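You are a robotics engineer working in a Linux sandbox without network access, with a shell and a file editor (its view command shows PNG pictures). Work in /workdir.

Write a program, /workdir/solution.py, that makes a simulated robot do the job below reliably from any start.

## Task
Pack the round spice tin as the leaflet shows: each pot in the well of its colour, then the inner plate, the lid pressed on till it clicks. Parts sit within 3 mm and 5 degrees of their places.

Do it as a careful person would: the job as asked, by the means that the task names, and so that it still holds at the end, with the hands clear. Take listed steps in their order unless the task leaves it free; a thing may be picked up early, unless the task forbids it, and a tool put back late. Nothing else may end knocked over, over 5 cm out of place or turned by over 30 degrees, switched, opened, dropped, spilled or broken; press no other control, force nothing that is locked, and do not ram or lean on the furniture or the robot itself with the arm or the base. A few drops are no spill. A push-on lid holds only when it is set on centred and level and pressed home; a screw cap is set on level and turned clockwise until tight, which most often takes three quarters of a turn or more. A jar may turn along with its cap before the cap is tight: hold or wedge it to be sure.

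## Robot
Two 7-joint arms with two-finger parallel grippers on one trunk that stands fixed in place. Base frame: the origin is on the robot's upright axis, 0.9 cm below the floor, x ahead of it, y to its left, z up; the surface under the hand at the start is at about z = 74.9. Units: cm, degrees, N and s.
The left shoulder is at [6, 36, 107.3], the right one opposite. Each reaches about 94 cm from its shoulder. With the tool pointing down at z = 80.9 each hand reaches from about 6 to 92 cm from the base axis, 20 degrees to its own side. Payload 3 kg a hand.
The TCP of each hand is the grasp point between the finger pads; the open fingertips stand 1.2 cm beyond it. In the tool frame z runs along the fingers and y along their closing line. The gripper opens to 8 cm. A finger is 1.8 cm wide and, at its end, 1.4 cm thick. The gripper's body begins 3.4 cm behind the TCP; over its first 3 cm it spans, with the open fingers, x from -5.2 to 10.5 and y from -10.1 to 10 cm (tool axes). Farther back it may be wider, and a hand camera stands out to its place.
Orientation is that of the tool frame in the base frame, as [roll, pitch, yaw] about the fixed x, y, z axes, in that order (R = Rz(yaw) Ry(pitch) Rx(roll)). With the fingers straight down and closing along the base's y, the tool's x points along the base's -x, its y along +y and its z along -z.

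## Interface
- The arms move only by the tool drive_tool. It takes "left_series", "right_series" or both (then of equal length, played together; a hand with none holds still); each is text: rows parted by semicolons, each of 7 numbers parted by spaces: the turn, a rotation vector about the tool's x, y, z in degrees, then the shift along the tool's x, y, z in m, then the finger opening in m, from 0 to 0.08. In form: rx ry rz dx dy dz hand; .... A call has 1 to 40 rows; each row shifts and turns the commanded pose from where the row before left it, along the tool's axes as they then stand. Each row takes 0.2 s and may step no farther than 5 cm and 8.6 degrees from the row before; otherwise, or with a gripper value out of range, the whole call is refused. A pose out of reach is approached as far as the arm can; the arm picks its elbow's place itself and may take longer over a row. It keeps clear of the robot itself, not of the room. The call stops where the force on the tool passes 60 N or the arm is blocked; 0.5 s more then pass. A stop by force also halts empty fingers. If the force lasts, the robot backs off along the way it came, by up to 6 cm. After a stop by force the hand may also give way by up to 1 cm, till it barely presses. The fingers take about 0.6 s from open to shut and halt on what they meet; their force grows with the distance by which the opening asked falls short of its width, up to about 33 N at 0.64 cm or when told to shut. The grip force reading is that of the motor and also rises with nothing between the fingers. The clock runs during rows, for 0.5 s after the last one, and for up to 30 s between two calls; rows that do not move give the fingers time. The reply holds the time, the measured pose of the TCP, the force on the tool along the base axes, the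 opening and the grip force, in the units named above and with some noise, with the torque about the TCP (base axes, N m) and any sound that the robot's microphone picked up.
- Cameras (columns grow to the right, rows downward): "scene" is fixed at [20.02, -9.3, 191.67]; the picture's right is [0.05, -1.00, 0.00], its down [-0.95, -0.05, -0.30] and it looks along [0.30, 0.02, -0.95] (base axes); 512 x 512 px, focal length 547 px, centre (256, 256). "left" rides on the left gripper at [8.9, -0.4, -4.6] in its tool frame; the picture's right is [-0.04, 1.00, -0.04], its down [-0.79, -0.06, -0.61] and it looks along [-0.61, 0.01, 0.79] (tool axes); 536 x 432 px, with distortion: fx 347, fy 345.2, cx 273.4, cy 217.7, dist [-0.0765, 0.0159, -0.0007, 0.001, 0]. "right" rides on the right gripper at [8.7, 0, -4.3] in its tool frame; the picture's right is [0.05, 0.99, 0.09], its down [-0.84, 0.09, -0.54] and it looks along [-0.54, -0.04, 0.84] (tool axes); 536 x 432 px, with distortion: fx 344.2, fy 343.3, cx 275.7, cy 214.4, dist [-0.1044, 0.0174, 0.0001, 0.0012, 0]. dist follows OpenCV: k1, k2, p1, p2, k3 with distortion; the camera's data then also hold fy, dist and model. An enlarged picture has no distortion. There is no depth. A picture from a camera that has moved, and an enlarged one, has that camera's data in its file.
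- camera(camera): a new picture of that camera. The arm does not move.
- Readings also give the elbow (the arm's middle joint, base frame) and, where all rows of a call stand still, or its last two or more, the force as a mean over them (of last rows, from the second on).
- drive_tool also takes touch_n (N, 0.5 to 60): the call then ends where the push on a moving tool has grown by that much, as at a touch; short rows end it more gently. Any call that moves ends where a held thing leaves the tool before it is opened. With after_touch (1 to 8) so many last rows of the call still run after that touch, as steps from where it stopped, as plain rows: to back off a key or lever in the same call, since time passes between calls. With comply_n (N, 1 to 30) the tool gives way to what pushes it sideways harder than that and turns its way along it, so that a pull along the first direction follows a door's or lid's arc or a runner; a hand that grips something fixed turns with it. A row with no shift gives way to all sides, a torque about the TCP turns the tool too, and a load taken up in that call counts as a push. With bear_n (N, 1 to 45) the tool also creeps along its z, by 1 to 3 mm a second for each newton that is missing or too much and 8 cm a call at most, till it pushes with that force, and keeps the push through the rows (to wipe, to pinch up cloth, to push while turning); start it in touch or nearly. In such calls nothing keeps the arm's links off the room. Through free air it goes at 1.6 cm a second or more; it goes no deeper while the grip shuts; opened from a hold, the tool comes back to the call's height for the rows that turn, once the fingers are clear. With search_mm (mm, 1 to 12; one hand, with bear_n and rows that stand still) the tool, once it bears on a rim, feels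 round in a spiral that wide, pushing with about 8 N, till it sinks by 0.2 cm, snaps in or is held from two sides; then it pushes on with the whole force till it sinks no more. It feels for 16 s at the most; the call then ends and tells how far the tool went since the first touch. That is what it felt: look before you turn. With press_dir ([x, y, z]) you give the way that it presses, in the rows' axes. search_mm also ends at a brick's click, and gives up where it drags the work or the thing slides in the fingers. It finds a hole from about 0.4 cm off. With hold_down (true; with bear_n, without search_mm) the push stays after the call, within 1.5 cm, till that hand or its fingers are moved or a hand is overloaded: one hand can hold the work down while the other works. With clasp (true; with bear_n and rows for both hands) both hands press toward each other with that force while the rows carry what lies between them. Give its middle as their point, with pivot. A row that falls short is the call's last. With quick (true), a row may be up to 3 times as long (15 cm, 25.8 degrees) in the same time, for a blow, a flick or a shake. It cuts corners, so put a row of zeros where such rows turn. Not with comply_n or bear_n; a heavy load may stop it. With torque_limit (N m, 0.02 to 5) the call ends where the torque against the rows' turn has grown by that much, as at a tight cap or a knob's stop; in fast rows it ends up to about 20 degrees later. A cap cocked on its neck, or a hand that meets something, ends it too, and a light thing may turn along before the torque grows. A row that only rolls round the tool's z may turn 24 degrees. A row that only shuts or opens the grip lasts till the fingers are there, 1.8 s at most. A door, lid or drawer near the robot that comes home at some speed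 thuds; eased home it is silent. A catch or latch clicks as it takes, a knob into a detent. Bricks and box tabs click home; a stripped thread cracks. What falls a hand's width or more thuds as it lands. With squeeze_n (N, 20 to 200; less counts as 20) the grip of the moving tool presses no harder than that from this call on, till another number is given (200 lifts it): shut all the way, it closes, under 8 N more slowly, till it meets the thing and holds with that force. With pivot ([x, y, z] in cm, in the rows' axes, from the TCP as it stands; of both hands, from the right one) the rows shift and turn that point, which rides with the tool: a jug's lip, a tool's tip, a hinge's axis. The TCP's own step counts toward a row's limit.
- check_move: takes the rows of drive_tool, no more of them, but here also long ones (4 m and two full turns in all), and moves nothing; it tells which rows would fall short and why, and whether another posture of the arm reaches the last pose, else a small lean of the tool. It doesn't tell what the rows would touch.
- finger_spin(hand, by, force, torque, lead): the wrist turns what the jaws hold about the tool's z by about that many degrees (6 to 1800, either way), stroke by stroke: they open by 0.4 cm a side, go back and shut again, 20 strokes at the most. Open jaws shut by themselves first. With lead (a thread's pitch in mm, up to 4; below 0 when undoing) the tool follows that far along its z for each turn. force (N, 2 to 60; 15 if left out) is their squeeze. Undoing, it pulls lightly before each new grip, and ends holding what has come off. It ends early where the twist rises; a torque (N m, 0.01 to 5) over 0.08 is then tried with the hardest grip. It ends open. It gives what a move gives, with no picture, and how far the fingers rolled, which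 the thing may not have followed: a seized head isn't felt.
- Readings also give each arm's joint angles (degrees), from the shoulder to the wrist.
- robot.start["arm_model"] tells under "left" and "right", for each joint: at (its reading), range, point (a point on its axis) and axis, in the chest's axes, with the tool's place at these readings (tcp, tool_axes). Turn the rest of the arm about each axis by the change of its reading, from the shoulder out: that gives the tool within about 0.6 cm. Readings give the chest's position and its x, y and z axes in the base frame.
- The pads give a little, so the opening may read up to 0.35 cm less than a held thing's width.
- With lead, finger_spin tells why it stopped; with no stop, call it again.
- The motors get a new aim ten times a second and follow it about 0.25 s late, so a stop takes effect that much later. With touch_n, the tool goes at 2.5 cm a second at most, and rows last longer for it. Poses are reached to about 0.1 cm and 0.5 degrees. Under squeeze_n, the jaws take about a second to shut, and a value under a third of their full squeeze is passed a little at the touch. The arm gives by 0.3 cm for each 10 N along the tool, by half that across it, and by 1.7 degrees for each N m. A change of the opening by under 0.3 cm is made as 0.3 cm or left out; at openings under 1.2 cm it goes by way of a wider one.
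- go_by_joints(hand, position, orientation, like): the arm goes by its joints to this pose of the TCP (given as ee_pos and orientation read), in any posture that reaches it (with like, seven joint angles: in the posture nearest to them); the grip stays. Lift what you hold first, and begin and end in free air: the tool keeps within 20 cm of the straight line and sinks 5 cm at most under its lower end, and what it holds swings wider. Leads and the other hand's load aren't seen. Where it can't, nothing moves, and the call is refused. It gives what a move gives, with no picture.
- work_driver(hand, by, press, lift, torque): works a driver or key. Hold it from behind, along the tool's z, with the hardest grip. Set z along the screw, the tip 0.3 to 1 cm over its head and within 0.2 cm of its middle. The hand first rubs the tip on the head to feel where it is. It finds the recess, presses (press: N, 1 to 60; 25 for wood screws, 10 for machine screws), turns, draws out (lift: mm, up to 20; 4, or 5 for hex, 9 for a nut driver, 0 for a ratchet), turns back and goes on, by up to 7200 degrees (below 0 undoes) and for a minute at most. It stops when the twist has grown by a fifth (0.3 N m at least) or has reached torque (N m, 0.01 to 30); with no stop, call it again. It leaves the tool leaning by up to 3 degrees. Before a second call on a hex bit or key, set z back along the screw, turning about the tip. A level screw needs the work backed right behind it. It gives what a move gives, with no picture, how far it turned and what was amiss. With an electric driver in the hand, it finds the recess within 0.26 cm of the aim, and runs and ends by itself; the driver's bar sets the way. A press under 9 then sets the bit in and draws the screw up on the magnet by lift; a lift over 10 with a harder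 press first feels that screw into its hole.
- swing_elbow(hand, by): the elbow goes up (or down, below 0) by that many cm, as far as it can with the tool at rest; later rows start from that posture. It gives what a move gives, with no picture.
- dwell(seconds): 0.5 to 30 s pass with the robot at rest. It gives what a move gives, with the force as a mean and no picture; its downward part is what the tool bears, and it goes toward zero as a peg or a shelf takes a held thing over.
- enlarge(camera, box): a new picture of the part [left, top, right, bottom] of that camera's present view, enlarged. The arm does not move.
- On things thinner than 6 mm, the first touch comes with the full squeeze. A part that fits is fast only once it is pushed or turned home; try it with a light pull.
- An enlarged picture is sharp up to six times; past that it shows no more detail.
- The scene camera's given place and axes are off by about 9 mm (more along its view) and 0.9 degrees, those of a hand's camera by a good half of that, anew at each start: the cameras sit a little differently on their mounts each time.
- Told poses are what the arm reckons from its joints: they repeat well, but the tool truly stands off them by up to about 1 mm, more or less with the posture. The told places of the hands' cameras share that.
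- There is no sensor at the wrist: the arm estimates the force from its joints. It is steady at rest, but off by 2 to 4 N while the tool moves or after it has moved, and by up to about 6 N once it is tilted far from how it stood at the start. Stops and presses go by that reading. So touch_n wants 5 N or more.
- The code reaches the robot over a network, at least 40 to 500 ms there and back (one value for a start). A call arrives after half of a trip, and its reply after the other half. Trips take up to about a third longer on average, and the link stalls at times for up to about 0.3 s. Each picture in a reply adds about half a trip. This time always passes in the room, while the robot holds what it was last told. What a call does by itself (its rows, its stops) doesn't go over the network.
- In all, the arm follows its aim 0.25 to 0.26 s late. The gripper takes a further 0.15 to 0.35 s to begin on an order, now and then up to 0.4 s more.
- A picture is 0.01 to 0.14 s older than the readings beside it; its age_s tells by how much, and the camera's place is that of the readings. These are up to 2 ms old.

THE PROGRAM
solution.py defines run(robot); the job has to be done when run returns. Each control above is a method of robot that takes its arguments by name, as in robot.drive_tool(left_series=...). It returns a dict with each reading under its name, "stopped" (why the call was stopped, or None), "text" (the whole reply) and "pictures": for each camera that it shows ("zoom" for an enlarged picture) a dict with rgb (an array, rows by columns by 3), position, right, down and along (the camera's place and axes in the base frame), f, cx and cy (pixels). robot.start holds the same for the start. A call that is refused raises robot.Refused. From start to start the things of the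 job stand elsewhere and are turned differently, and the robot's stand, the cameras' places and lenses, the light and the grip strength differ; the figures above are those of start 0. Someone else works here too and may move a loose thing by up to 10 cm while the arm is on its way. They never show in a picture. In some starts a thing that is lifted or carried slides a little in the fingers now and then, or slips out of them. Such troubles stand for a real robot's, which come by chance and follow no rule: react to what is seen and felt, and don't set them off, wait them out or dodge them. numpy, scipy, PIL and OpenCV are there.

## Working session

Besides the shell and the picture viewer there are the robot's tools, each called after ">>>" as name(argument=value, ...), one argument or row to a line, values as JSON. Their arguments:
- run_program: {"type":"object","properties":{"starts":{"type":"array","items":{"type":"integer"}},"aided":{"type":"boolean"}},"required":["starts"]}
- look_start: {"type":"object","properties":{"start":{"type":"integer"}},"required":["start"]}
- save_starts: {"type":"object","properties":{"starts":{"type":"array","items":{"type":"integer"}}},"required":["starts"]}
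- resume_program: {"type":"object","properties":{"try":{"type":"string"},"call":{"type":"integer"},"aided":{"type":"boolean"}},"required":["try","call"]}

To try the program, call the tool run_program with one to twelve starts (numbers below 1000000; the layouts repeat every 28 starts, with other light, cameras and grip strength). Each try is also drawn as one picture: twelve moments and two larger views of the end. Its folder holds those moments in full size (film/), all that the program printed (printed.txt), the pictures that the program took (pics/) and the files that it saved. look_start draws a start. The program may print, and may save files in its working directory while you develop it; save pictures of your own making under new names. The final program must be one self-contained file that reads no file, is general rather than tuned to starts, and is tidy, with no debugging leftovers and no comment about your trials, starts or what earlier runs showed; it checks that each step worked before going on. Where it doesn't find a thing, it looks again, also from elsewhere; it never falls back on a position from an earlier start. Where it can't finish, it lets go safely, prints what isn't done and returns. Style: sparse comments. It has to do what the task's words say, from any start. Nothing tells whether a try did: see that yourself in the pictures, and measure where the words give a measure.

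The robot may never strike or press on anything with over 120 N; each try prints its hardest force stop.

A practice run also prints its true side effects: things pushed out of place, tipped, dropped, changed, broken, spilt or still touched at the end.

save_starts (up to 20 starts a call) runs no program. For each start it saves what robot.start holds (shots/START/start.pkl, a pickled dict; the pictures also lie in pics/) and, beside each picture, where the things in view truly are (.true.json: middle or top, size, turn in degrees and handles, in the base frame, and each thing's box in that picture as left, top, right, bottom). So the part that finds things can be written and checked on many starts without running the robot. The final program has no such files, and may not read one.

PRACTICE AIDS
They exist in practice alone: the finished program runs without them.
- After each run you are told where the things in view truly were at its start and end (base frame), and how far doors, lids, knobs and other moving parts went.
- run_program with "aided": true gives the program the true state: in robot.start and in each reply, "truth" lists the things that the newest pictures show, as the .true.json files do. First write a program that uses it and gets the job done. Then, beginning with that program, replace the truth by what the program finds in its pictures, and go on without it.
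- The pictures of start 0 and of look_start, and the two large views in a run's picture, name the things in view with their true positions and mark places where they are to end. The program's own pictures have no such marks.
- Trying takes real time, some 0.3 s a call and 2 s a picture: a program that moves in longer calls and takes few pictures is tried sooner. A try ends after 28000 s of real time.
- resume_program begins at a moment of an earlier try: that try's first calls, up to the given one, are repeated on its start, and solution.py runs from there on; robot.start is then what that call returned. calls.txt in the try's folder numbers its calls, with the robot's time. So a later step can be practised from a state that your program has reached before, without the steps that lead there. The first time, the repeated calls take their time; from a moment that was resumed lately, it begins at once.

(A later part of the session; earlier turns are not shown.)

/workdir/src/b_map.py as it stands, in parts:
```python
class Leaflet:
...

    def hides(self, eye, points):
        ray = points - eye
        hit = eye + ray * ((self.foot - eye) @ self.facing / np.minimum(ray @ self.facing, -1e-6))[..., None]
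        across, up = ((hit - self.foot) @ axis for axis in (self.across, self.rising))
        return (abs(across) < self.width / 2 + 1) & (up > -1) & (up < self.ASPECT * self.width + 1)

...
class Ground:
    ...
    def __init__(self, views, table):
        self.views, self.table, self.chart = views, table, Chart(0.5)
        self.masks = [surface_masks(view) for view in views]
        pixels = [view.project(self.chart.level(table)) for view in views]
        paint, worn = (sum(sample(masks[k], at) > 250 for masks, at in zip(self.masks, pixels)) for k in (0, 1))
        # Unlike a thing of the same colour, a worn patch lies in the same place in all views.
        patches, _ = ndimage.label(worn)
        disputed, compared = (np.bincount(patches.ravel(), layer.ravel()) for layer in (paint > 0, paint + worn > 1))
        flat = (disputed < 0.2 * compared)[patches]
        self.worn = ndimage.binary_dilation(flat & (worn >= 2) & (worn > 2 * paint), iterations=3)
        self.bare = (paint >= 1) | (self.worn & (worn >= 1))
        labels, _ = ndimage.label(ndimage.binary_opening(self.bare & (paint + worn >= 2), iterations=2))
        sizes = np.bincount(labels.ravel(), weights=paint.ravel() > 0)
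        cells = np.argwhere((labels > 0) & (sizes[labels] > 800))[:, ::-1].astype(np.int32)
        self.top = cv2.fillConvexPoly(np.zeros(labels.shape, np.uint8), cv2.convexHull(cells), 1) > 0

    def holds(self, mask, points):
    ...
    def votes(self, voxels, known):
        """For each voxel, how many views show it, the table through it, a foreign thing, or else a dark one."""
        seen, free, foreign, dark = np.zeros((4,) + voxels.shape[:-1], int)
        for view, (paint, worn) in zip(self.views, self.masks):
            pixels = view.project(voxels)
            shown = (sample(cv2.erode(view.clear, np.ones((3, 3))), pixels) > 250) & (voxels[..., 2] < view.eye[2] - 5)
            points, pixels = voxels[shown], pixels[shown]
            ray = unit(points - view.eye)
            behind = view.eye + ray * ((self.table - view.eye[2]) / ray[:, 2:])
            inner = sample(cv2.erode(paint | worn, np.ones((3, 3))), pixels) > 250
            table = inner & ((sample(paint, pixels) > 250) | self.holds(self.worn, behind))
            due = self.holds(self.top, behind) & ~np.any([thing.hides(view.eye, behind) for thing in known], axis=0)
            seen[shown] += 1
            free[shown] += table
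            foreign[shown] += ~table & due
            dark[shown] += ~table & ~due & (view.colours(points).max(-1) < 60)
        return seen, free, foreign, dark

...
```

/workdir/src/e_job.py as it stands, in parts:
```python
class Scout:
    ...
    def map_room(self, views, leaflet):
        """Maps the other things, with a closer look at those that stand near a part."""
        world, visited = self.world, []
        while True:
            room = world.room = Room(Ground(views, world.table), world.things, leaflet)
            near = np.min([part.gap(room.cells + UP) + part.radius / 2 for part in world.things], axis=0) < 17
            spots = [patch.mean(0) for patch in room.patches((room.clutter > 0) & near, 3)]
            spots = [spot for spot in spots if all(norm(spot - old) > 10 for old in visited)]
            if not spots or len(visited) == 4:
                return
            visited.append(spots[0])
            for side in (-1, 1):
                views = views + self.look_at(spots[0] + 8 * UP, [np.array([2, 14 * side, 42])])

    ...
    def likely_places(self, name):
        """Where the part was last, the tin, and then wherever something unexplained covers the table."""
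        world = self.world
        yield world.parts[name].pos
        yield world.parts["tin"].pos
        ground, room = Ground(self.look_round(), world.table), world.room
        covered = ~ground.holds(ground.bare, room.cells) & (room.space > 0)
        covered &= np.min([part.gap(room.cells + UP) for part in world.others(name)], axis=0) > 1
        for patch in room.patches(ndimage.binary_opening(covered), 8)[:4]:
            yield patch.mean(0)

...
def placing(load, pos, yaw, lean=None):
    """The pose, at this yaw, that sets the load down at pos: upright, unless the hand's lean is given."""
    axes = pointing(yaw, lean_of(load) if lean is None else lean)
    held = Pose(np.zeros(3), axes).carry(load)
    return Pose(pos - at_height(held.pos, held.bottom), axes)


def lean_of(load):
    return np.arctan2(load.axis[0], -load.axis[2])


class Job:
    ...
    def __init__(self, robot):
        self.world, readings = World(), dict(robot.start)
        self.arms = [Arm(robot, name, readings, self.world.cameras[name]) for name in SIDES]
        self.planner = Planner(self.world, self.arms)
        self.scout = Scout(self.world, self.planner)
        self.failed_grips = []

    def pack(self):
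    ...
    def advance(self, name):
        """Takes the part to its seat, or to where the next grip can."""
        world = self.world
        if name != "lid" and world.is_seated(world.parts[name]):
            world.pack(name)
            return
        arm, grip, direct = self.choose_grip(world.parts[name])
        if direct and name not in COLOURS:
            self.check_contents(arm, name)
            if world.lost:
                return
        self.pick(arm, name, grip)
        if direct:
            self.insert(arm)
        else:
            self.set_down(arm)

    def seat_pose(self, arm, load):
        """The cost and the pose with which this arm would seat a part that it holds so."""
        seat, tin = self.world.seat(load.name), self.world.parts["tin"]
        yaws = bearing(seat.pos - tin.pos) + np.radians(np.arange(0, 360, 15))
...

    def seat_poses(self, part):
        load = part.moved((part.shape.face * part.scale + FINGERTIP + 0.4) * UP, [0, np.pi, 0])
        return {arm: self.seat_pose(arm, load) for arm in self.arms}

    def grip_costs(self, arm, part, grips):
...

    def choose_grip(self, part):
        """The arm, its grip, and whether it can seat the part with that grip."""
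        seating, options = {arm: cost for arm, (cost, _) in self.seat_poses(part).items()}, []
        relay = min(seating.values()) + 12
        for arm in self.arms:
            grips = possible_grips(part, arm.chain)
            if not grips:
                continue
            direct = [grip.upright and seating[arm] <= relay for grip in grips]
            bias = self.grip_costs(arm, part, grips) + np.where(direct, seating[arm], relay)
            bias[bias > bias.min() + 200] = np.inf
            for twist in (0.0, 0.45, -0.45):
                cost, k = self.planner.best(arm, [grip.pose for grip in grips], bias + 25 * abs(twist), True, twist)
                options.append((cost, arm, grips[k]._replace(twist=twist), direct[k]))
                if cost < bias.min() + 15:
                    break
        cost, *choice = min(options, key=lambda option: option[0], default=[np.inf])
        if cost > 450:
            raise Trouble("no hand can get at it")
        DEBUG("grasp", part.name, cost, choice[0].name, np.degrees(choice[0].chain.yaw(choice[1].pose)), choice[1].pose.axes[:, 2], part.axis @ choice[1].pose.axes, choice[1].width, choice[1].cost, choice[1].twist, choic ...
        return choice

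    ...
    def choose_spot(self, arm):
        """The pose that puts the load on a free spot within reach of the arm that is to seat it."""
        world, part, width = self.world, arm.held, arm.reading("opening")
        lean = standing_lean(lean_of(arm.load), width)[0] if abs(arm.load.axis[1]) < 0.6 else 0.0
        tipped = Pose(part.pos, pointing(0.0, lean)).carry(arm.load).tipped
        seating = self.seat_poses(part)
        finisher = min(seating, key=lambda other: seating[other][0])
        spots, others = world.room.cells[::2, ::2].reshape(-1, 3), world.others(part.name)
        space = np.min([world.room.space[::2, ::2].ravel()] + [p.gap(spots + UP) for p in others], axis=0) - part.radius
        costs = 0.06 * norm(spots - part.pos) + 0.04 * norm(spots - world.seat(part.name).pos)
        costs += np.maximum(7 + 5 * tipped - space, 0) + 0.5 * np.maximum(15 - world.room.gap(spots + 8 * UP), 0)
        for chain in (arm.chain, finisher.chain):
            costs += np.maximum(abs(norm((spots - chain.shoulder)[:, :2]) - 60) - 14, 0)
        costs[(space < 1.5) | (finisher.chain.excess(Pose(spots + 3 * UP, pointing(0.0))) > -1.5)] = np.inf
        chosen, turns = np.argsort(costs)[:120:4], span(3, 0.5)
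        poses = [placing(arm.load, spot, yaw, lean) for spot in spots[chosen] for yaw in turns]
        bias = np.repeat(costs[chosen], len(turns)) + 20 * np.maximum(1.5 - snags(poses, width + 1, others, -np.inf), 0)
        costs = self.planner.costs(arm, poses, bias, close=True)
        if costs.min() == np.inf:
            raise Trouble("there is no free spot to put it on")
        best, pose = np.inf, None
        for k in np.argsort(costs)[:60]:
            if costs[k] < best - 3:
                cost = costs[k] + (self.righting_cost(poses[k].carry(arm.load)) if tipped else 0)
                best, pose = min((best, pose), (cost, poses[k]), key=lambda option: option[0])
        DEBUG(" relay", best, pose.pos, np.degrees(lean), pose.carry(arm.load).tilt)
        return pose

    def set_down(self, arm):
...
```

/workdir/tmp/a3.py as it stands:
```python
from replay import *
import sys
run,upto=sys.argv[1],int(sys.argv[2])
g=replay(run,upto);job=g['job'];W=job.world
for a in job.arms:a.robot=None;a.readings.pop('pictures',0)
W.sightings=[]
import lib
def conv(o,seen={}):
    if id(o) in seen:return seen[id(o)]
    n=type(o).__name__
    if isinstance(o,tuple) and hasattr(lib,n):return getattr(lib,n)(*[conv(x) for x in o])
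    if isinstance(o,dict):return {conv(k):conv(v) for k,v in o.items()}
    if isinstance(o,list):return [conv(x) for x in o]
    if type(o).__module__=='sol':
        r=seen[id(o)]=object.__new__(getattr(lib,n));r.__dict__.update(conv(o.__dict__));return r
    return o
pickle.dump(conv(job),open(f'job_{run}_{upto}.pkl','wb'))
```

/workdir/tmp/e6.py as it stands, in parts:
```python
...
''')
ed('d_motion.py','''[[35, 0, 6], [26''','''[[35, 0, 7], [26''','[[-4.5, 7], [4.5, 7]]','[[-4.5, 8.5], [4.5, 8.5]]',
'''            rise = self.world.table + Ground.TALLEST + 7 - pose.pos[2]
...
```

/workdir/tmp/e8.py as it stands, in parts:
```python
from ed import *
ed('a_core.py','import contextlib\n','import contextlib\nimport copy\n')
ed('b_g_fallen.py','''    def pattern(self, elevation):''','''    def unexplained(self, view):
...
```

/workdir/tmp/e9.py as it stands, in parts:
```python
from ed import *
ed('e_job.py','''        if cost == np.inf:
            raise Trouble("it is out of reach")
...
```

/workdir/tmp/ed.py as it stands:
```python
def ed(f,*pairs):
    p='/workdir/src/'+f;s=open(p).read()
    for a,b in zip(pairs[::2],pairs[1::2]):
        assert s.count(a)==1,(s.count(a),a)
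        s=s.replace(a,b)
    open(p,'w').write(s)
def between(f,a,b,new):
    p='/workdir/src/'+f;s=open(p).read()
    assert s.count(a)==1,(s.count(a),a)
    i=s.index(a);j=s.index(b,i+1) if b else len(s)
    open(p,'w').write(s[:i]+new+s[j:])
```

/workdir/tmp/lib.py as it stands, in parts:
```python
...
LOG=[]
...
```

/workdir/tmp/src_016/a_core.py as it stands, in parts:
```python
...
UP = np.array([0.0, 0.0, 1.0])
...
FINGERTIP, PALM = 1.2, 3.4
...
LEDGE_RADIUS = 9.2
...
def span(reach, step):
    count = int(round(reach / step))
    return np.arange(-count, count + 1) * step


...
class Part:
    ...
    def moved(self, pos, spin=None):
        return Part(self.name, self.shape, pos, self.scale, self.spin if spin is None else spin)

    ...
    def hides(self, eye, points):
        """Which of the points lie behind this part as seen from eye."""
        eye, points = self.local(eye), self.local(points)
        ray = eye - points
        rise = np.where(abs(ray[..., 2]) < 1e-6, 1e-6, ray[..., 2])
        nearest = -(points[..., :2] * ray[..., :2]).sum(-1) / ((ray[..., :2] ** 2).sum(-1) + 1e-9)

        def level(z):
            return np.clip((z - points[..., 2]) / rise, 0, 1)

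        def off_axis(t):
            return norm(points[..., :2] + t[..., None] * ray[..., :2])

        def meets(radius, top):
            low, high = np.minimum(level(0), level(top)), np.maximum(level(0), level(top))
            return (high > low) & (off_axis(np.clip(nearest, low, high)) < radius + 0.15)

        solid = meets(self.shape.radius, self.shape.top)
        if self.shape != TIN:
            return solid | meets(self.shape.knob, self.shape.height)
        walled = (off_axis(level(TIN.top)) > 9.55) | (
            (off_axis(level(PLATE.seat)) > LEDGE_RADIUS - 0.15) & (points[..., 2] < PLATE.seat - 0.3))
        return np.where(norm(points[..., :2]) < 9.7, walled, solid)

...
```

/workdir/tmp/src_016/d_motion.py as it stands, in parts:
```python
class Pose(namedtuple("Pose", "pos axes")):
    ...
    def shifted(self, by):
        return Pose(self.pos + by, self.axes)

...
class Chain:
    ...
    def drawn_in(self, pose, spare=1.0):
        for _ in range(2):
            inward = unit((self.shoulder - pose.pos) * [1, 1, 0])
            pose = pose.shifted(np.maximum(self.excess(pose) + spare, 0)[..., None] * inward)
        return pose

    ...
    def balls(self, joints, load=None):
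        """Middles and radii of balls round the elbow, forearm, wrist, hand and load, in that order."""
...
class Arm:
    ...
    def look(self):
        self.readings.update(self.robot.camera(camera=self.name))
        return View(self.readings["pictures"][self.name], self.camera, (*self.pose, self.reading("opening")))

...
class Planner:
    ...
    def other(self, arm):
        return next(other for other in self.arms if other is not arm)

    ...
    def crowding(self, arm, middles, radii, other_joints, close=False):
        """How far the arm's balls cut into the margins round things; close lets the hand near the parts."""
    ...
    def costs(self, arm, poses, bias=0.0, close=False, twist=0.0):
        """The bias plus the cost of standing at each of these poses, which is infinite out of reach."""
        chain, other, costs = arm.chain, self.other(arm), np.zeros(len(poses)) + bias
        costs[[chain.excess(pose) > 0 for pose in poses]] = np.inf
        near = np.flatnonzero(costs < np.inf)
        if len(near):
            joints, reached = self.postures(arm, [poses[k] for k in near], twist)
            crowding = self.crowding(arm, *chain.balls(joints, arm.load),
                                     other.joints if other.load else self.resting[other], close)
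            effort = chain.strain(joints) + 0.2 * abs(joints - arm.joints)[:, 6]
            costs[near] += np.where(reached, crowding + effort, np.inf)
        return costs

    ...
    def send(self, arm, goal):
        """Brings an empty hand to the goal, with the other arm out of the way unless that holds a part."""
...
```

```bash
cd /workdir/tmp; cat > e.py <<'E'
from ed import *
ed('a_core.py','''    def hides(self, eye, points):
        """Which''','''    def hides(self, eye, points, margin=0.15):
        """Which''','< radius + 0.15)','< radius + margin)','> LEDGE_RADIUS - 0.15)','> LEDGE_RADIUS - margin)')
ed('b_map.py','def hides(self, eye, points):','def hides(self, eye, points, margin):',
'return (abs(across) < self.width / 2 + 1) & (up > -1) & (up < self.ASPECT * self.width + 1)',
'return (abs(across) < self.width / 2 + margin) & (up > -margin) & (up < self.ASPECT * self.width + margin)',
'thing.hides(view.eye, behind) for','thing.hides(view.eye, behind, 1) for',
'''        cells = np.argwhere((labels > 0) & (sizes[labels] > 800))[:, ::-1].astype(np.int32)
        self.top = cv2.fillConvexPoly(np.zeros(labels.shape, np.uint8), cv2.convexHull(cells), 1) > 0
''','''        wide = (labels > 0) & (sizes[labels] > 800)
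        cells, painted = (np.argwhere(mask.T).astype(np.int32) for mask in (wide, wide & (paint > 0)))
        outlines = cv2.convexHull(cells), cv2.boxPoints(cv2.minAreaRect(painted)).round().astype(np.int32)
        self.top = np.all([cv2.fillConvexPoly(np.zeros(wide.shape, np.uint8), line, 1) for line in outlines], axis=0)
''')
E
python3 e.py; python3 v2.py first | sort | cut -c1-110 > f1.txt; python3 v2.py | sort | cut -c1-110 > f2.txt; paste -d'\n' f1.txt f2.txt
```

```text
012_start1 phantom 89 washing 22: 29/29 | steel t 9: 29/0
012_start1 phantom 89 washing 22: 29/29 | steel t 9: 29/0
012_start10 phantom 12 water b 27: 29/29 | oil bot 25: 29/29
012_start10 phantom 0 water b 27: 29/23 | oil bot 25: 29/25
012_start12 phantom 67 oil bot 25: 29/25
012_start12 phantom 19 oil bot 25: 29/25
012_start6 phantom 411 kitchen 23: 29/29 | pepper  18: 21/18
012_start6 phantom 355 kitchen 23: 29/27 | pepper  18: 21/18
012_start9 phantom 0 
012_start9 phantom 0 
013_start11 phantom 254 vacuum  26: 29/29 | pepper  18: 21/17
013_start11 phantom 84 vacuum  26: 29/27 | pepper  18: 19/17
013_start13 phantom 20 kulfi m 10: 15/11 | kitchen 23: 29/29
013_start13 phantom 26 kulfi m 10: 13/11 | kitchen 23: 29/29
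013_start2 phantom 30 vacuum  26: 29/29
013_start2 phantom 109 vacuum  26: 29/27
013_start4 phantom 98 kitchen 23: 29/29
013_start4 phantom 0 kitchen 23: 29/27
014_start20 phantom 61 
014_start20 phantom 0 
014_start21 phantom 104 pepper  18: 19/17 | kitchen 23: 29/29
014_start21 phantom 14 pepper  18: 19/17 | kitchen 23: 29/29
014_start22 phantom 151 
014_start22 phantom 101 
014_start23 phantom 249 vacuum  26: 0/0 | steel t 9: 15/11
014_start23 phantom 0 vacuum  26: 29/29 | steel t 9: 15/11
014_start24 phantom 54 steel t 9: 17/13
014_start24 phantom 0 steel t 9: 15/13
014_start25 phantom 197 steel t 9: 19/0 | kitchen 23: 29/27
014_start25 phantom 56 steel t 9: 21/13 | kitchen 23: 29/25
014_start26 phantom 114 oil bot 25: 29/29 | kitchen 23: 29/29
014_start26 phantom 3 oil bot 25: 29/29 | kitchen 23: 29/29
014_start27 phantom 5 oil bot 25: 29/29
014_start27 phantom 0 oil bot 25: 29/26
015_start28 phantom 0 vacuum  26: 29/29
015_start28 phantom 160 vacuum  26: 29/27
015_start30 phantom 45 vacuum  26: 29/29
015_start30 phantom 281 vacuum  26: 29/27
015_start32 phantom 153 kitchen 23: 29/29
015_start32 phantom 79 kitchen 23: 29/29
015_start33 phantom 6 pepper  18: 29/29
015_start33 phantom 0 pepper  18: 19/17
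017_start42 phantom 51 vacuum  26: 29/29 | water b 27: 29/29 | steel t 9: 29/29
017_start42 phantom 0 vacuum  26: 29/27 | water b 27: 29/27 | steel t 9: 19/13
017_start43 phantom 126 water b 27: 29/29
017_start43 phantom 118 water b 27: 29/29
017_start44 phantom 259 vacuum  26: 29/29 | oil bot 25: 29/29
017_start44 phantom 262 vacuum  26: 29/29 | oil bot 25: 29/29
017_start45 phantom 268 steel t 9: 17/13 | kulfi m 9: 13/11
017_start45 phantom 197 steel t 9: 13/11 | kulfi m 9: 11/11
017_start46 phantom 334 kulfi m 9: 15/13 | pepper  18: 29/29
017_start46 phantom 28 kulfi m 9: 13/11 | pepper  18: 19/17
017_start47 phantom 0 
017_start47 phantom 0 
017_start48 phantom 58 
017_start48 phantom 0 
017_start49 phantom 231 kitchen 23: 29/29 | pepper  18: 19/17
017_start49 phantom 201 kitchen 23: 29/29 | pepper  18: 19/17
017_start50 phantom 129 vacuum  26: 29/29 | kitchen 23: 29/29
017_start50 phantom 31 vacuum  26: 29/29 | kitchen 23: 29/29
017_start51 phantom 198 vacuum  26: 0/0 | steel t 9: 19/13
017_start51 phantom 0 vacuum  26: 29/29 | steel t 9: 15/13
```

View /workdir/tmp/g.png

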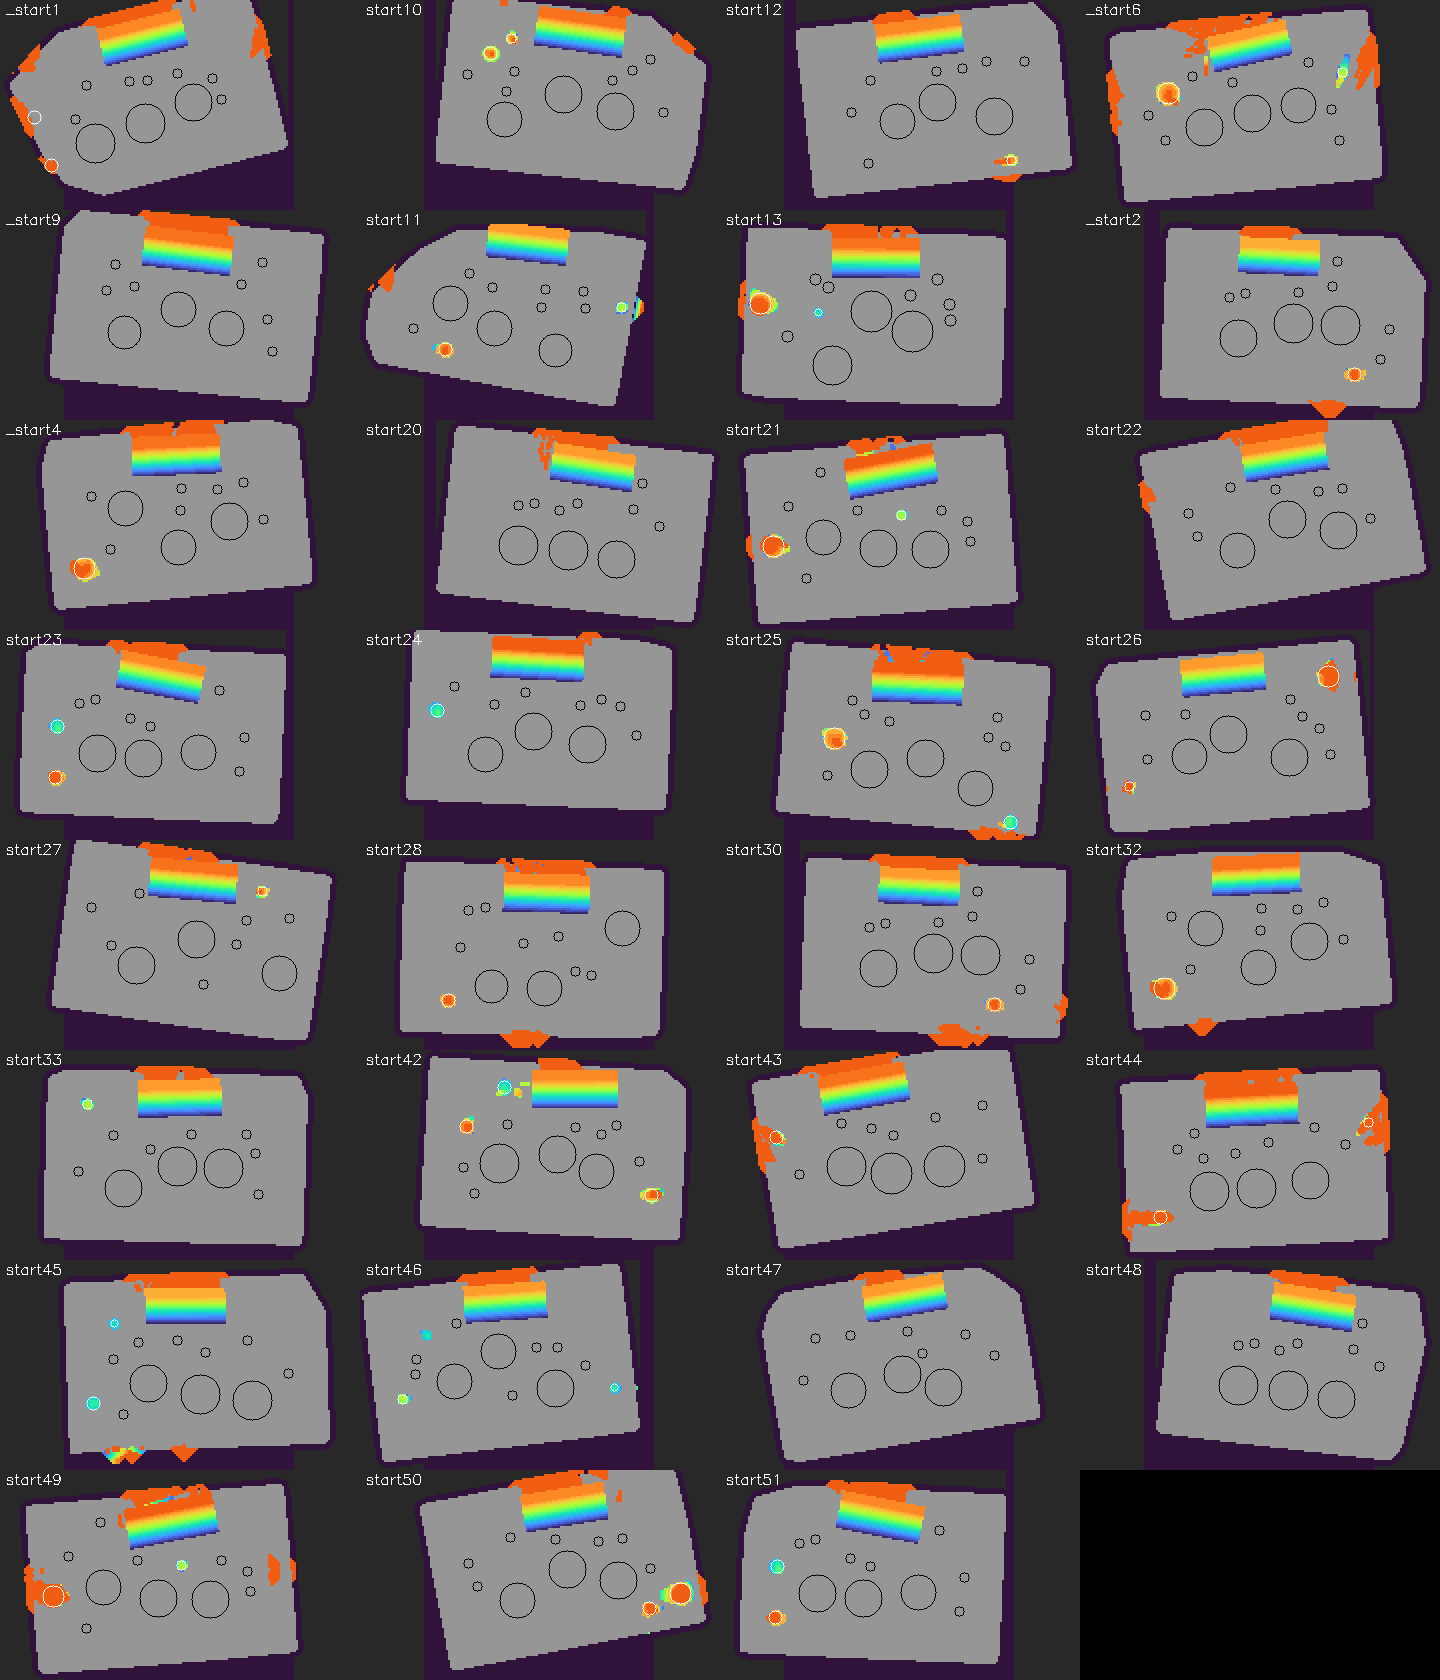

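```bash
cd /workdir/tmp; for t in 2 1; do sed -i "s/np.maximum(0.75 \* seen, [0-9])/np.maximum(0.75 * seen, $t)/" ../src/b_map.py; python3 v2.py | sort | cut -c1-110 > f2_$t.txt;  python3 v2.py first | sort | cut -c1-110 > f1_$t.txt; cp g.png g$t.png; done; paste <(awk '{print $1,$3}' f1.txt) <(awk '{print $3}' f1_2.txt) <(awk '{print $3}' f1_1.txt) <(awk '{print "|",$3}' f2.txt) <(awk '{print $3}' f2_2.txt) <(awk '{print $3}' f2_1.txt) <(cut -d' ' -f4- f1_2.txt)
```

```text
012_start1 89	108	354	| 89	108	354	washing 22: 29/29 | steel t 9: 29/0
012_start10 12	14	20	| 0	0	6	water b 27: 29/29 | oil bot 25: 29/29
012_start12 67	119	330	| 19	24	226	oil bot 25: 29/25
012_start6 411	529	618	| 355	360	374	kitchen 23: 29/29 | pepper  18: 21/19
012_start9 0	0	6	| 0	0	0	
013_start11 254	254	300	| 84	86	106	vacuum  26: 29/29 | pepper  18: 21/17
013_start13 20	41	41	| 26	26	26	kulfi m 10: 15/11 | kitchen 23: 29/29
013_start2 30	30	133	| 109	337	538	vacuum  26: 29/29
013_start4 98	98	98	| 0	0	81	kitchen 23: 29/29
014_start20 61	450	496	| 0	0	12	
014_start21 104	104	108	| 14	14	18	pepper  18: 19/17 | kitchen 23: 29/29
014_start22 151	209	296	| 101	137	206	
014_start23 249	255	289	| 0	0	233	vacuum  26: 29/0 | steel t 9: 19/13
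014_start24 54	105	123	| 0	0	6	steel t 9: 17/13
014_start25 197	210	369	| 56	56	56	steel t 9: 29/15 | kitchen 23: 29/27
014_start26 114	151	155	| 3	3	4	oil bot 25: 29/29 | kitchen 23: 29/29
014_start27 5	8	8	| 0	0	216	oil bot 25: 29/29
015_start28 0	87	148	| 160	212	298	vacuum  26: 29/29
015_start30 45	45	596	| 281	281	289	vacuum  26: 29/29
015_start32 153	163	190	| 79	79	90	kitchen 23: 29/29
015_start33 6	21	55	| 0	0	7	pepper  18: 29/29
017_start42 51	314	714	| 0	38	110	vacuum  26: 29/29 | water b 27: 29/29 | steel t 9: 29/29
017_start43 126	241	323	| 118	163	172	water b 27: 29/29
017_start44 259	266	271	| 262	263	264	vacuum  26: 29/29 | oil bot 25: 29/29
017_start45 268	356	401	| 197	210	210	steel t 9: 17/13 | kulfi m 9: 13/11
017_start46 334	339	347	| 28	28	28	kulfi m 9: 15/13 | pepper  18: 29/29
017_start47 0	0	2	| 0	0	2	
017_start48 58	58	60	| 0	0	60	
017_start49 231	233	408	| 201	230	426	kitchen 23: 29/29 | pepper  18: 19/17
017_start50 129	169	223	| 31	31	116	vacuum  26: 29/29 | kitchen 23: 29/29
017_start51 198	213	327	| 0	0	127	vacuum  26: 29/29 | steel t 9: 19/13
```

View /workdir/tmp/g2.png

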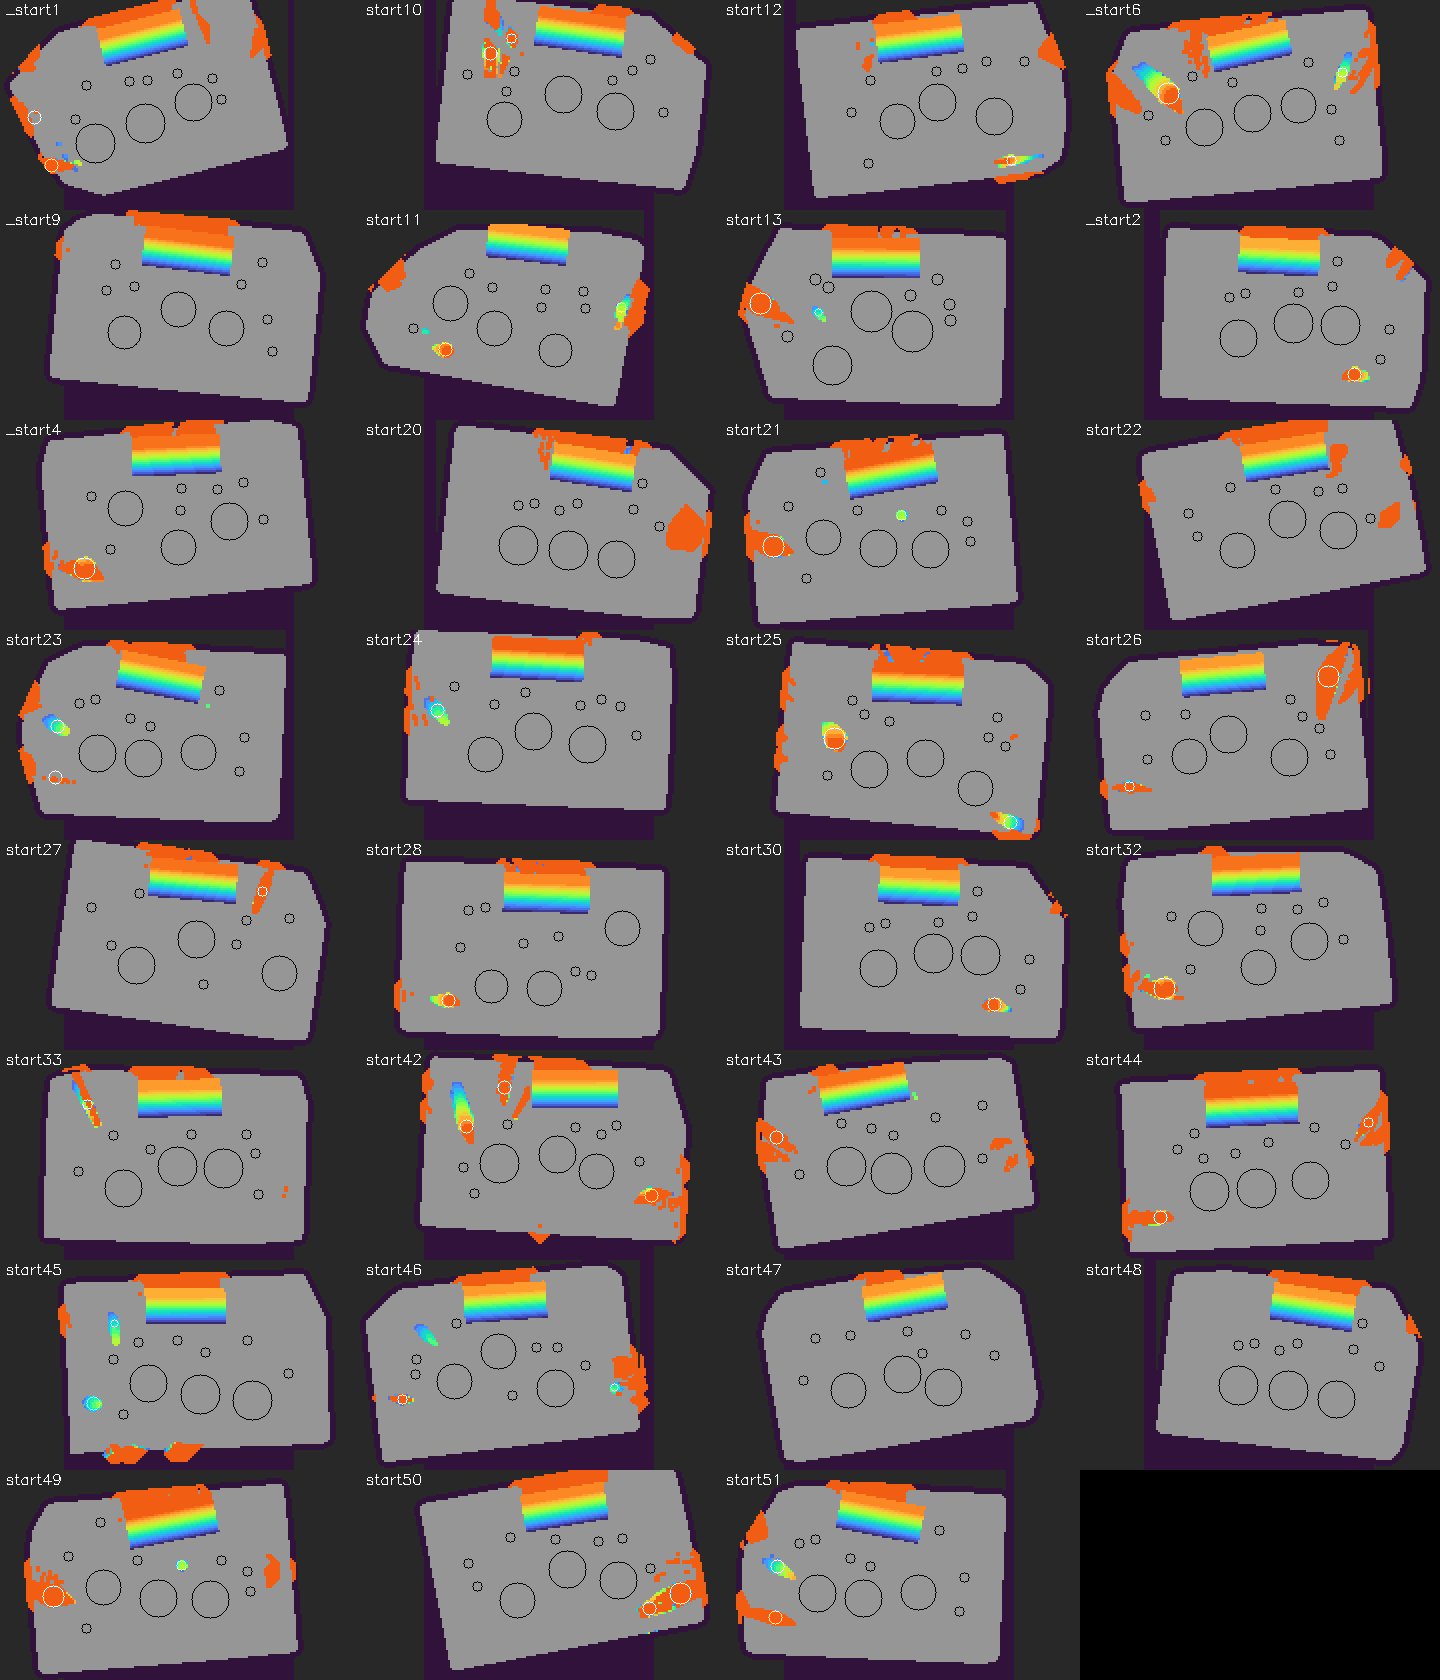

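```bash
cd /workdir/tmp; sed -i "s/np.maximum(0.75 \* seen, [0-9])/np.maximum(0.75 * seen, 2)/" ../src/b_map.py; cat > e.py <<'E'
from ed import *
ed('d_motion.py','''            crowding = self.crowding(arm, *chain.balls(joints, arm.load),
                                     other.joints if other.load else self.resting[other], close)''',
'''            crowding = self.crowding(arm, *chain.balls(joints, arm.load),
                                     other.joints if other.load and not close else self.resting[other], close)''')
ed('e_job.py','axis=0) < 17','axis=0) < 22','len(visited) == 4','len(visited) == 5',
'''        self.failed_grips = []
''','''        self.failed_grips, self.relays = [], 0
''',
'''        arm, grip, direct = self.choose_grip(world.parts[name])
''','''        relays, self.relays = self.relays, 0
        arm, grip, direct = self.choose_grip(world.parts[name], min(12 * 2 ** relays, 200))
''',
'''        else:
            self.set_down(arm)

    def seat_pose''','''        else:
            self.set_down(arm)
            self.relays = relays + (name not in world.lost)

    def seat_pose''',
'''    def choose_grip(self, part):
        """The arm, its grip, and whether it can seat the part with that grip."""''',
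'''    def choose_grip(self, part, detour):
        """The arm, its grip, and whether that seats the part; detour is the cost of putting it down first."""''',
'min(seating.values()) + 12','min(seating.values()) + detour',
'''    def seat_poses(self, part):
        load = part.moved((part.shape.face * part.scale + FINGERTIP + 0.4) * UP, [0, np.pi, 0])
        return {arm: self.seat_pose(arm, load) for arm in self.arms}
''','''    def seating_costs(self, part):
        return {arm: self.seat_pose(arm, hanging(part))[0] for arm in self.arms}
''',
'{arm: cost for arm, (cost, _) in self.seat_poses(part).items()}, []','self.seating_costs(part), []',
'''        world = self.world
        self.planner.send(arm, arm.chain.drawn_in(self.seat_poses(world.parts[name])[arm][1].shifted(12 * UP)))
        view = arm.look()
        tin, cover = world.parts["tin"], world.parts[name]
''','''        world = self.world
        tin, cover = world.parts["tin"], world.parts[name]
        self.planner.send(arm, arm.chain.drawn_in(self.seat_pose(arm, hanging(cover))[1].shifted(12 * UP)))
        view = arm.look()
''',
'''def lean_of(load):''','''def hanging(part):
    """The part as the load of an upright grip."""
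    return part.moved((part.shape.face * part.scale + FINGERTIP + 0.4) * UP, [0, np.pi, 0])


def lean_of(load):''',
'''        seating = self.seat_poses(part)
        finisher = min(seating, key=lambda other: seating[other][0])
''','''        seating = self.seating_costs(part)
        finisher = min(self.arms, key=lambda other: seating[other] + 8 * (other is not arm))
''',
'''        chosen, turns = np.argsort(costs)[:120:4], span(3, 0.5)
        poses =''','''        chosen, turns = np.argsort(costs)[(np.arange(40) ** 1.6).astype(int)], span(3, 0.5)
        if not tipped:
            regrips = [placing(hanging(part), spot, yaw) for spot in spots[chosen] for yaw in turns]
            costs[chosen] += self.planner.costs(finisher, regrips, close=True).reshape(len(chosen), -1).min(1)
        poses =''')
E
python3 e.py; cat > a7.py <<'E'
from lib import *
for n in (93,109):
    job=pickle.load(open(f'job_017_start49_{n}.pkl','rb'));t=time.time();job.choose_spot(job.arms[0]);print(LOG[-1],time.time()-t)
E
python3 a3.py 017_start49 93 & python3 a3.py 017_start49 109; wait; python3 a7.py
for s in 42 45 48; do echo == $s; grep -E "TROUBLE|INJ|leant|force on the tool pass|60" ../runs/017_start$s/log.txt | grep -E "TROUBLE|INJ|leant|exceed|passed" | cut -c1-230 | head -8; done; grep -l leant ../runs/017_start*/log.txt
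```

```text
(' relay', np.float64(7.053008743337985), array([80.95, 34.07, 79.14]), np.float64(-40.0), np.float64(0.10107493039261205)) 1.2419638633728027
(' relay', np.float64(12.524622862326442), array([79.01, 37.99, 79.14]), np.float64(-39.900687105217685), np.float64(0.0)) 1.2099478244781494
== 42
 69 INJECT brown [-2.73 -1.02 15.51]
 72 TROUBLE brown it slipped out of the fingers
123 INJECT red [5.86 -2.15 15.62]
126 TROUBLE red it slipped out of the fingers
141 TROUBLE red the hand met something
155 TROUBLE red the hand met something
358 INJECT lid [-1.93 2.47 13.00]
362   drive left 3 [65.86 -7.13 86.18] [-1.46 2.10 0.16] [0.70 -1.20 1.40] 0.00 stopped in row 2 (left hand): the force on the tool passed its limit at 60 N (the readings are from after the stop); the commanded pose is now the mea
== 45
 63 TROUBLE pink it isn't where it was
131 TROUBLE white the right arm stopped short
169 INJECT yellow [-3.82 4.95 15.86]
172 TROUBLE yellow it slipped out of the fingers
191 INJECT black [6.65 1.48 15.85]
194 TROUBLE black it slipped out of the fingers
247 INJECT plate [0.03 0.01 12.68]
250 TROUBLE plate it slipped out of the fingers
== 48
 54 INJECT pink [2.48 -1.98 15.88]
 57 TROUBLE pink it slipped out of the fingers
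194 INJECT green [3.76 -0.45 15.87]
197 TROUBLE green it slipped out of the fingers
252 TROUBLE green it isn't where it was
344 TROUBLE plate it isn't where it was
391 INJECT lid [0.08 3.14 13.28]
```

```bash
cd /workdir/tmp; bash lg 017_start42 352 368 zzz; echo; bash lg 017_start45 118 134 zzz; echo; bash lg 017_start48 336 360 'route|^ *[0-9]+   drive'; cat inj.py cfg.py
```

```text
352 L 12 [62.70 19.62 90.68] [-0.01 0.06 0.14] [0.20 -0.40 1.80] 4.18
353  see lid 0.95 0.99 [-0.01 -0.04 0.00] err[-0.01 0.02 0.00] tilt 0
354 L 7 [62.72 19.52 79.30] [0.03 -0.00 -0.04] [0.40 -0.60 1.20] 4.18
355  see lid 0.92 0.94 [0.03 -0.01 0.00] err[0.03 0.01 0.00] tilt 0
356 L 11 [62.72 19.53 75.58] [-0.01 0.02 0.02] [-0.10 0.40 1.90] 4.18
357 L 3 [62.70 19.51 75.57] [-0.02 -0.02 -0.01] [-0.10 -0.20 1.80] 2.38
358 L 5 [62.68 19.51 78.05] [-0.02 0.00 -0.02] [0.10 0.00 -2.90] 2.38
358  route left 8 11.01 0.00 13.00
358 INJECT lid [-1.93 2.47 13.00]
359 L 17 [65.47 -6.85 85.98] [0.05 -0.07 -0.04] [0.00 0.60 -3.30] 2.38
360 L 2 [65.47 -6.81 86.02] [0.00 0.04 0.04] [0.30 -0.50 0.50] 2.99
361 L 3 [65.47 -6.81 86.02] [0.00 0.00 0.00] [0.20 -0.60 0.60] 2.26
361  route left 0 1.41 0.00 13.01
362 L 3 [65.86 -7.13 86.18] [-1.46 2.10 0.16] [0.70 -1.20 1.40] 0.00 row 2: the force on the tool passed its limit at 60 N (the readings are from after the stop)['stops so far: 1, 
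362 TROUBLE lid it slipped out of the fingers
363 L 3 [65.86 -7.12 86.18] [0.00 0.01 0.00] [0.70 -1.00 1.30] 1.51 ['stops so far: 1, the hardest at 60 N']
364 L 2 [65.85 -7.10 89.02] [-0.01 0.02 0.01] [1.40 -0.70 0.50] 1.51 ['stops so far: 1, the hardest at 60 N']
364  look [67.34 -9.24 81.66] 0.94
364  route left 0 0.62 0.00 34.49
365 L 14 [63.36 -5.57 107.46] [-0.03 -0.10 -0.04] [0.20 0.80 0.30] 1.51 ['stops so far: 1, the hardest at 60 N']
366  tin 0.97 0.79 [0.22 0.51 0.00] err[0.16 0.57 0.04] tilt 0
366  look [65.89 -7.15 77.01] 0.60
366  route left 0 0.31 0.00 34.45
367 L 19 [69.96 -5.67 104.93] [-0.04 0.07 0.08] [-0.90 -0.60 0.40] 1.51 ['stops so far: 1, the hardest at 60 N']
368  look [65.89 -7.15 77.01] 0.63
368  route left 0 0.28 0.00 31.92

118 R 5 [62.90 -54.82 82.60] [-0.03 0.00 -0.04] [-2.10 0.90 -0.70] 1.52
118  route right 5 15.29 0.00 15.85
119 R 49 [64.94 -22.25 90.76] [14.96 -5.67 -0.04] [-2.40 -0.30 0.30] 1.52
120 R 49 [50.07 -16.56 90.82] [0.09 0.02 0.02] [-1.60 -0.50 0.50] 1.52
121  load 0.67 [-0.01 -0.00 5.19] [-0.01 0.00 5.27] 0.20 err[-0.02 -0.17 -0.15] tilt 0
121  tin 0.86 0.87 [-0.06 -0.09 0.00] err[-0.00 -0.09 -0.02] tilt 0
122 R 3 [49.91 -16.67 90.03] [-0.02 0.01 -0.05] [-1.50 -0.20 0.40] 1.52
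123 R 16 [49.95 -16.60 82.79] [0.02 0.08 -0.06] [-2.80 0.00 1.00] 1.48
124 R 2 [49.85 -16.69 82.68] [-0.08 -0.01 0.03] [-2.80 0.60 0.70] 1.48
125 R 22 [49.94 -16.70 80.73] [0.01 -0.02 1.10] [-2.00 -0.70 0.20] 1.48 row 17: TOUCH
125  left -0.10
126 R 1 [49.95 -16.74 80.79] [0.01 -0.04 -0.04] [-2.30 0.00 0.30] 1.52
127 R 3 [49.96 -16.74 80.79] [0.01 0.00 0.00] [-0.60 1.50 2.60] 2.52
128 R 8 [49.93 -16.67 90.83] [-0.06 0.09 0.04] [-2.70 1.20 0.50] 2.52
129  tin 0.85 0.81 [0.00 -0.01 0.00] err[0.00 -0.11 -0.02] tilt 0
129  placed red 0.87 [0.08 -0.03 0.00] 0.14 err[0.04 -0.09 -0.04] tilt 0
129 grasp white 4.53 right 195.44 [0.00 0.00 -1.00] [0.00 0.00 -1.00] 1.53 0.00 0.00 True
129  route right 2 2.60 0.00 35.00
130 R 53 [46.64 -21.28 109.85] [0.94 10.24 -0.10] [-1.20 0.70 1.50] 3.29
131 R 53 [46.01 -27.42 109.92] [0.31 4.10 -0.03] [-1.90 1.70 2.00] 3.29
131 TROUBLE white the right arm stopped short
131  look [52.30 -10.81 83.81] 1.06
132   posture right [0.30 -28.40 1.90 116.20 0.80 92.30 2.10]
132  route left 0 1.28 0.00 53.03
133 L 19 [51.01 -5.76 109.02] [-0.01 0.02 -0.00] [-0.20 -0.80 -0.30] 2.52
134  tin 0.86 0.92 [-0.00 0.11 0.00] err[-0.00 0.00 -0.02] tilt 0
134  look [42.17 27.76 78.95] 2.47

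337  tin 0.90 0.75 [0.01 0.01 0.00] err[0.01 -0.04 -0.02] tilt 0
337  placed black 0.69 [0.10 0.02 0.02] 1.52 err[0.04 0.04 -0.02] tilt 0
337 grasp plate 6.83 right -108.42 [0.00 0.00 -1.00] [0.00 0.00 -1.00] 1.83 0.00 0.00 True
339   posture right [0.40 -28.50 1.80 116.30 0.90 92.20 2.10]
341  tin 0.85 0.85 [0.04 0.01 0.00] err[0.05 -0.03 -0.02] tilt 0
341  placed red 0.70 [0.15 0.04 0.03] 1.68 err[0.20 -0.01 0.00] tilt 0
341  placed pink 0.89 [0.11 -0.04 0.16] 2.67 err[0.14 0.06 0.12] tilt 0
341  placed yellow 0.82 [0.09 0.06 0.03] 0.11 err[0.01 -0.02 -0.01] tilt 0
341  placed green 0.85 [0.01 -0.05 -0.05] 0.42 err[0.07 -0.02 -0.08] tilt 0
341  placed brown 0.81 [0.10 0.11 0.01] 0.67 err[0.10 0.00 -0.02] tilt 0
341  placed white 0.73 [0.01 0.05 -0.00] 0.32 err[-0.01 0.03 -0.03] tilt 0
341  placed black 0.70 [-0.08 -0.03 -0.09] 0.39 err[-0.05 0.02 -0.12] tilt 0
344  see plate 0.11 0.09 [0.99 -0.34 0.00] err[-3.24 2.45 -0.06] tilt 0
344 TROUBLE plate it isn't where it was
344  look [54.05 -15.03 82.40] 1.35
346  tin 0.82 0.83 [0.03 -0.03 0.00] err[0.09 -0.06 -0.02] tilt 0
346  look [49.58 -38.62 77.57] 1.84
348  look [49.58 -38.62 77.57] 1.19
350  look [49.58 -38.62 77.57] 0.81
352  fallen plate 3 2.67 [53.94 -41.47 73.46] 0.85 err[0.13 -0.08 -0.17] tilt 0
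352 grasp plate 4.00 right -111.51 [0.00 0.00 -1.00] [0.00 0.00 -1.00] 1.83 0.00 0.00 True
354  tin 0.83 0.81 [-0.04 0.04 0.00] err[0.05 -0.02 -0.02] tilt 0
354  placed red 0.81 [-0.12 0.01 0.07] 0.96 err[0.04 -0.00 0.04] tilt 0
354  placed pink 0.75 [-0.13 -0.03 0.00] 0.26 err[0.02 0.04 -0.03] tilt 0
354  placed yellow 0.80 [0.03 0.02 0.03] 0.16 err[-0.04 -0.04 0.00] tilt 0
354  placed green 0.86 [-0.06 0.01 0.01] 0.89 err[0.04 0.00 -0.02] tilt 0
354  placed brown 0.85 [-0.07 0.01 0.16] 2.26 err[-0.01 -0.04 0.12] tilt 0
354  placed white 0.83 [0.06 -0.04 0.05] 0.64 err[-0.01 -0.00 0.02] tilt 0
354  placed black 0.72 [-0.11 -0.01 -0.08] 0.65 err[-0.04 0.06 -0.11] tilt 0
356  see plate 0.92 0.94 [0.00 0.00 0.00] err[0.13 -0.08 -0.06] tilt 0
358  see plate 0.86 0.45 [-0.04 -0.08 -0.00] err[0.09 -0.16 -0.06] tilt 0


# injected slips near the tin
_rng=np.random.default_rng(int(_time.time()*1000)%2**31)
_todo=set(_rng.choice(list(COLOURS),NPOT,replace=False))|set(DISCS)
_travel=Planner.travel
def _t(self,arm,goal):
    tin=self.world.parts.get('tin')
    if arm.load and arm.load.name in _todo and norm((goal.pos-tin.pos)[:2])<8:
        _todo.remove(arm.load.name);path=self.route(arm,goal)
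        ks=[k for k,p in enumerate(path) if norm((p.pos-tin.pos)[:2])<ZONE+arm.load.radius]
        k=int(_rng.choice(ks));DEBUG('INJECT',arm.load.name,path[k].pos-tin.pos)
        arm.drive(path[:k+1]);load,arm.load=arm.load,None
        arm.jaws=float(arm.reading('opening'))+.6;arm.drive([arm.pose]*2);arm.load=load;arm.set_jaws(0.)
    _travel(self,arm,goal)
Planner.travel=_t

NPOT,ZONE=2,6
DISCS=[['plate'],['lid']][int(_time.time()*1000)%2]
```

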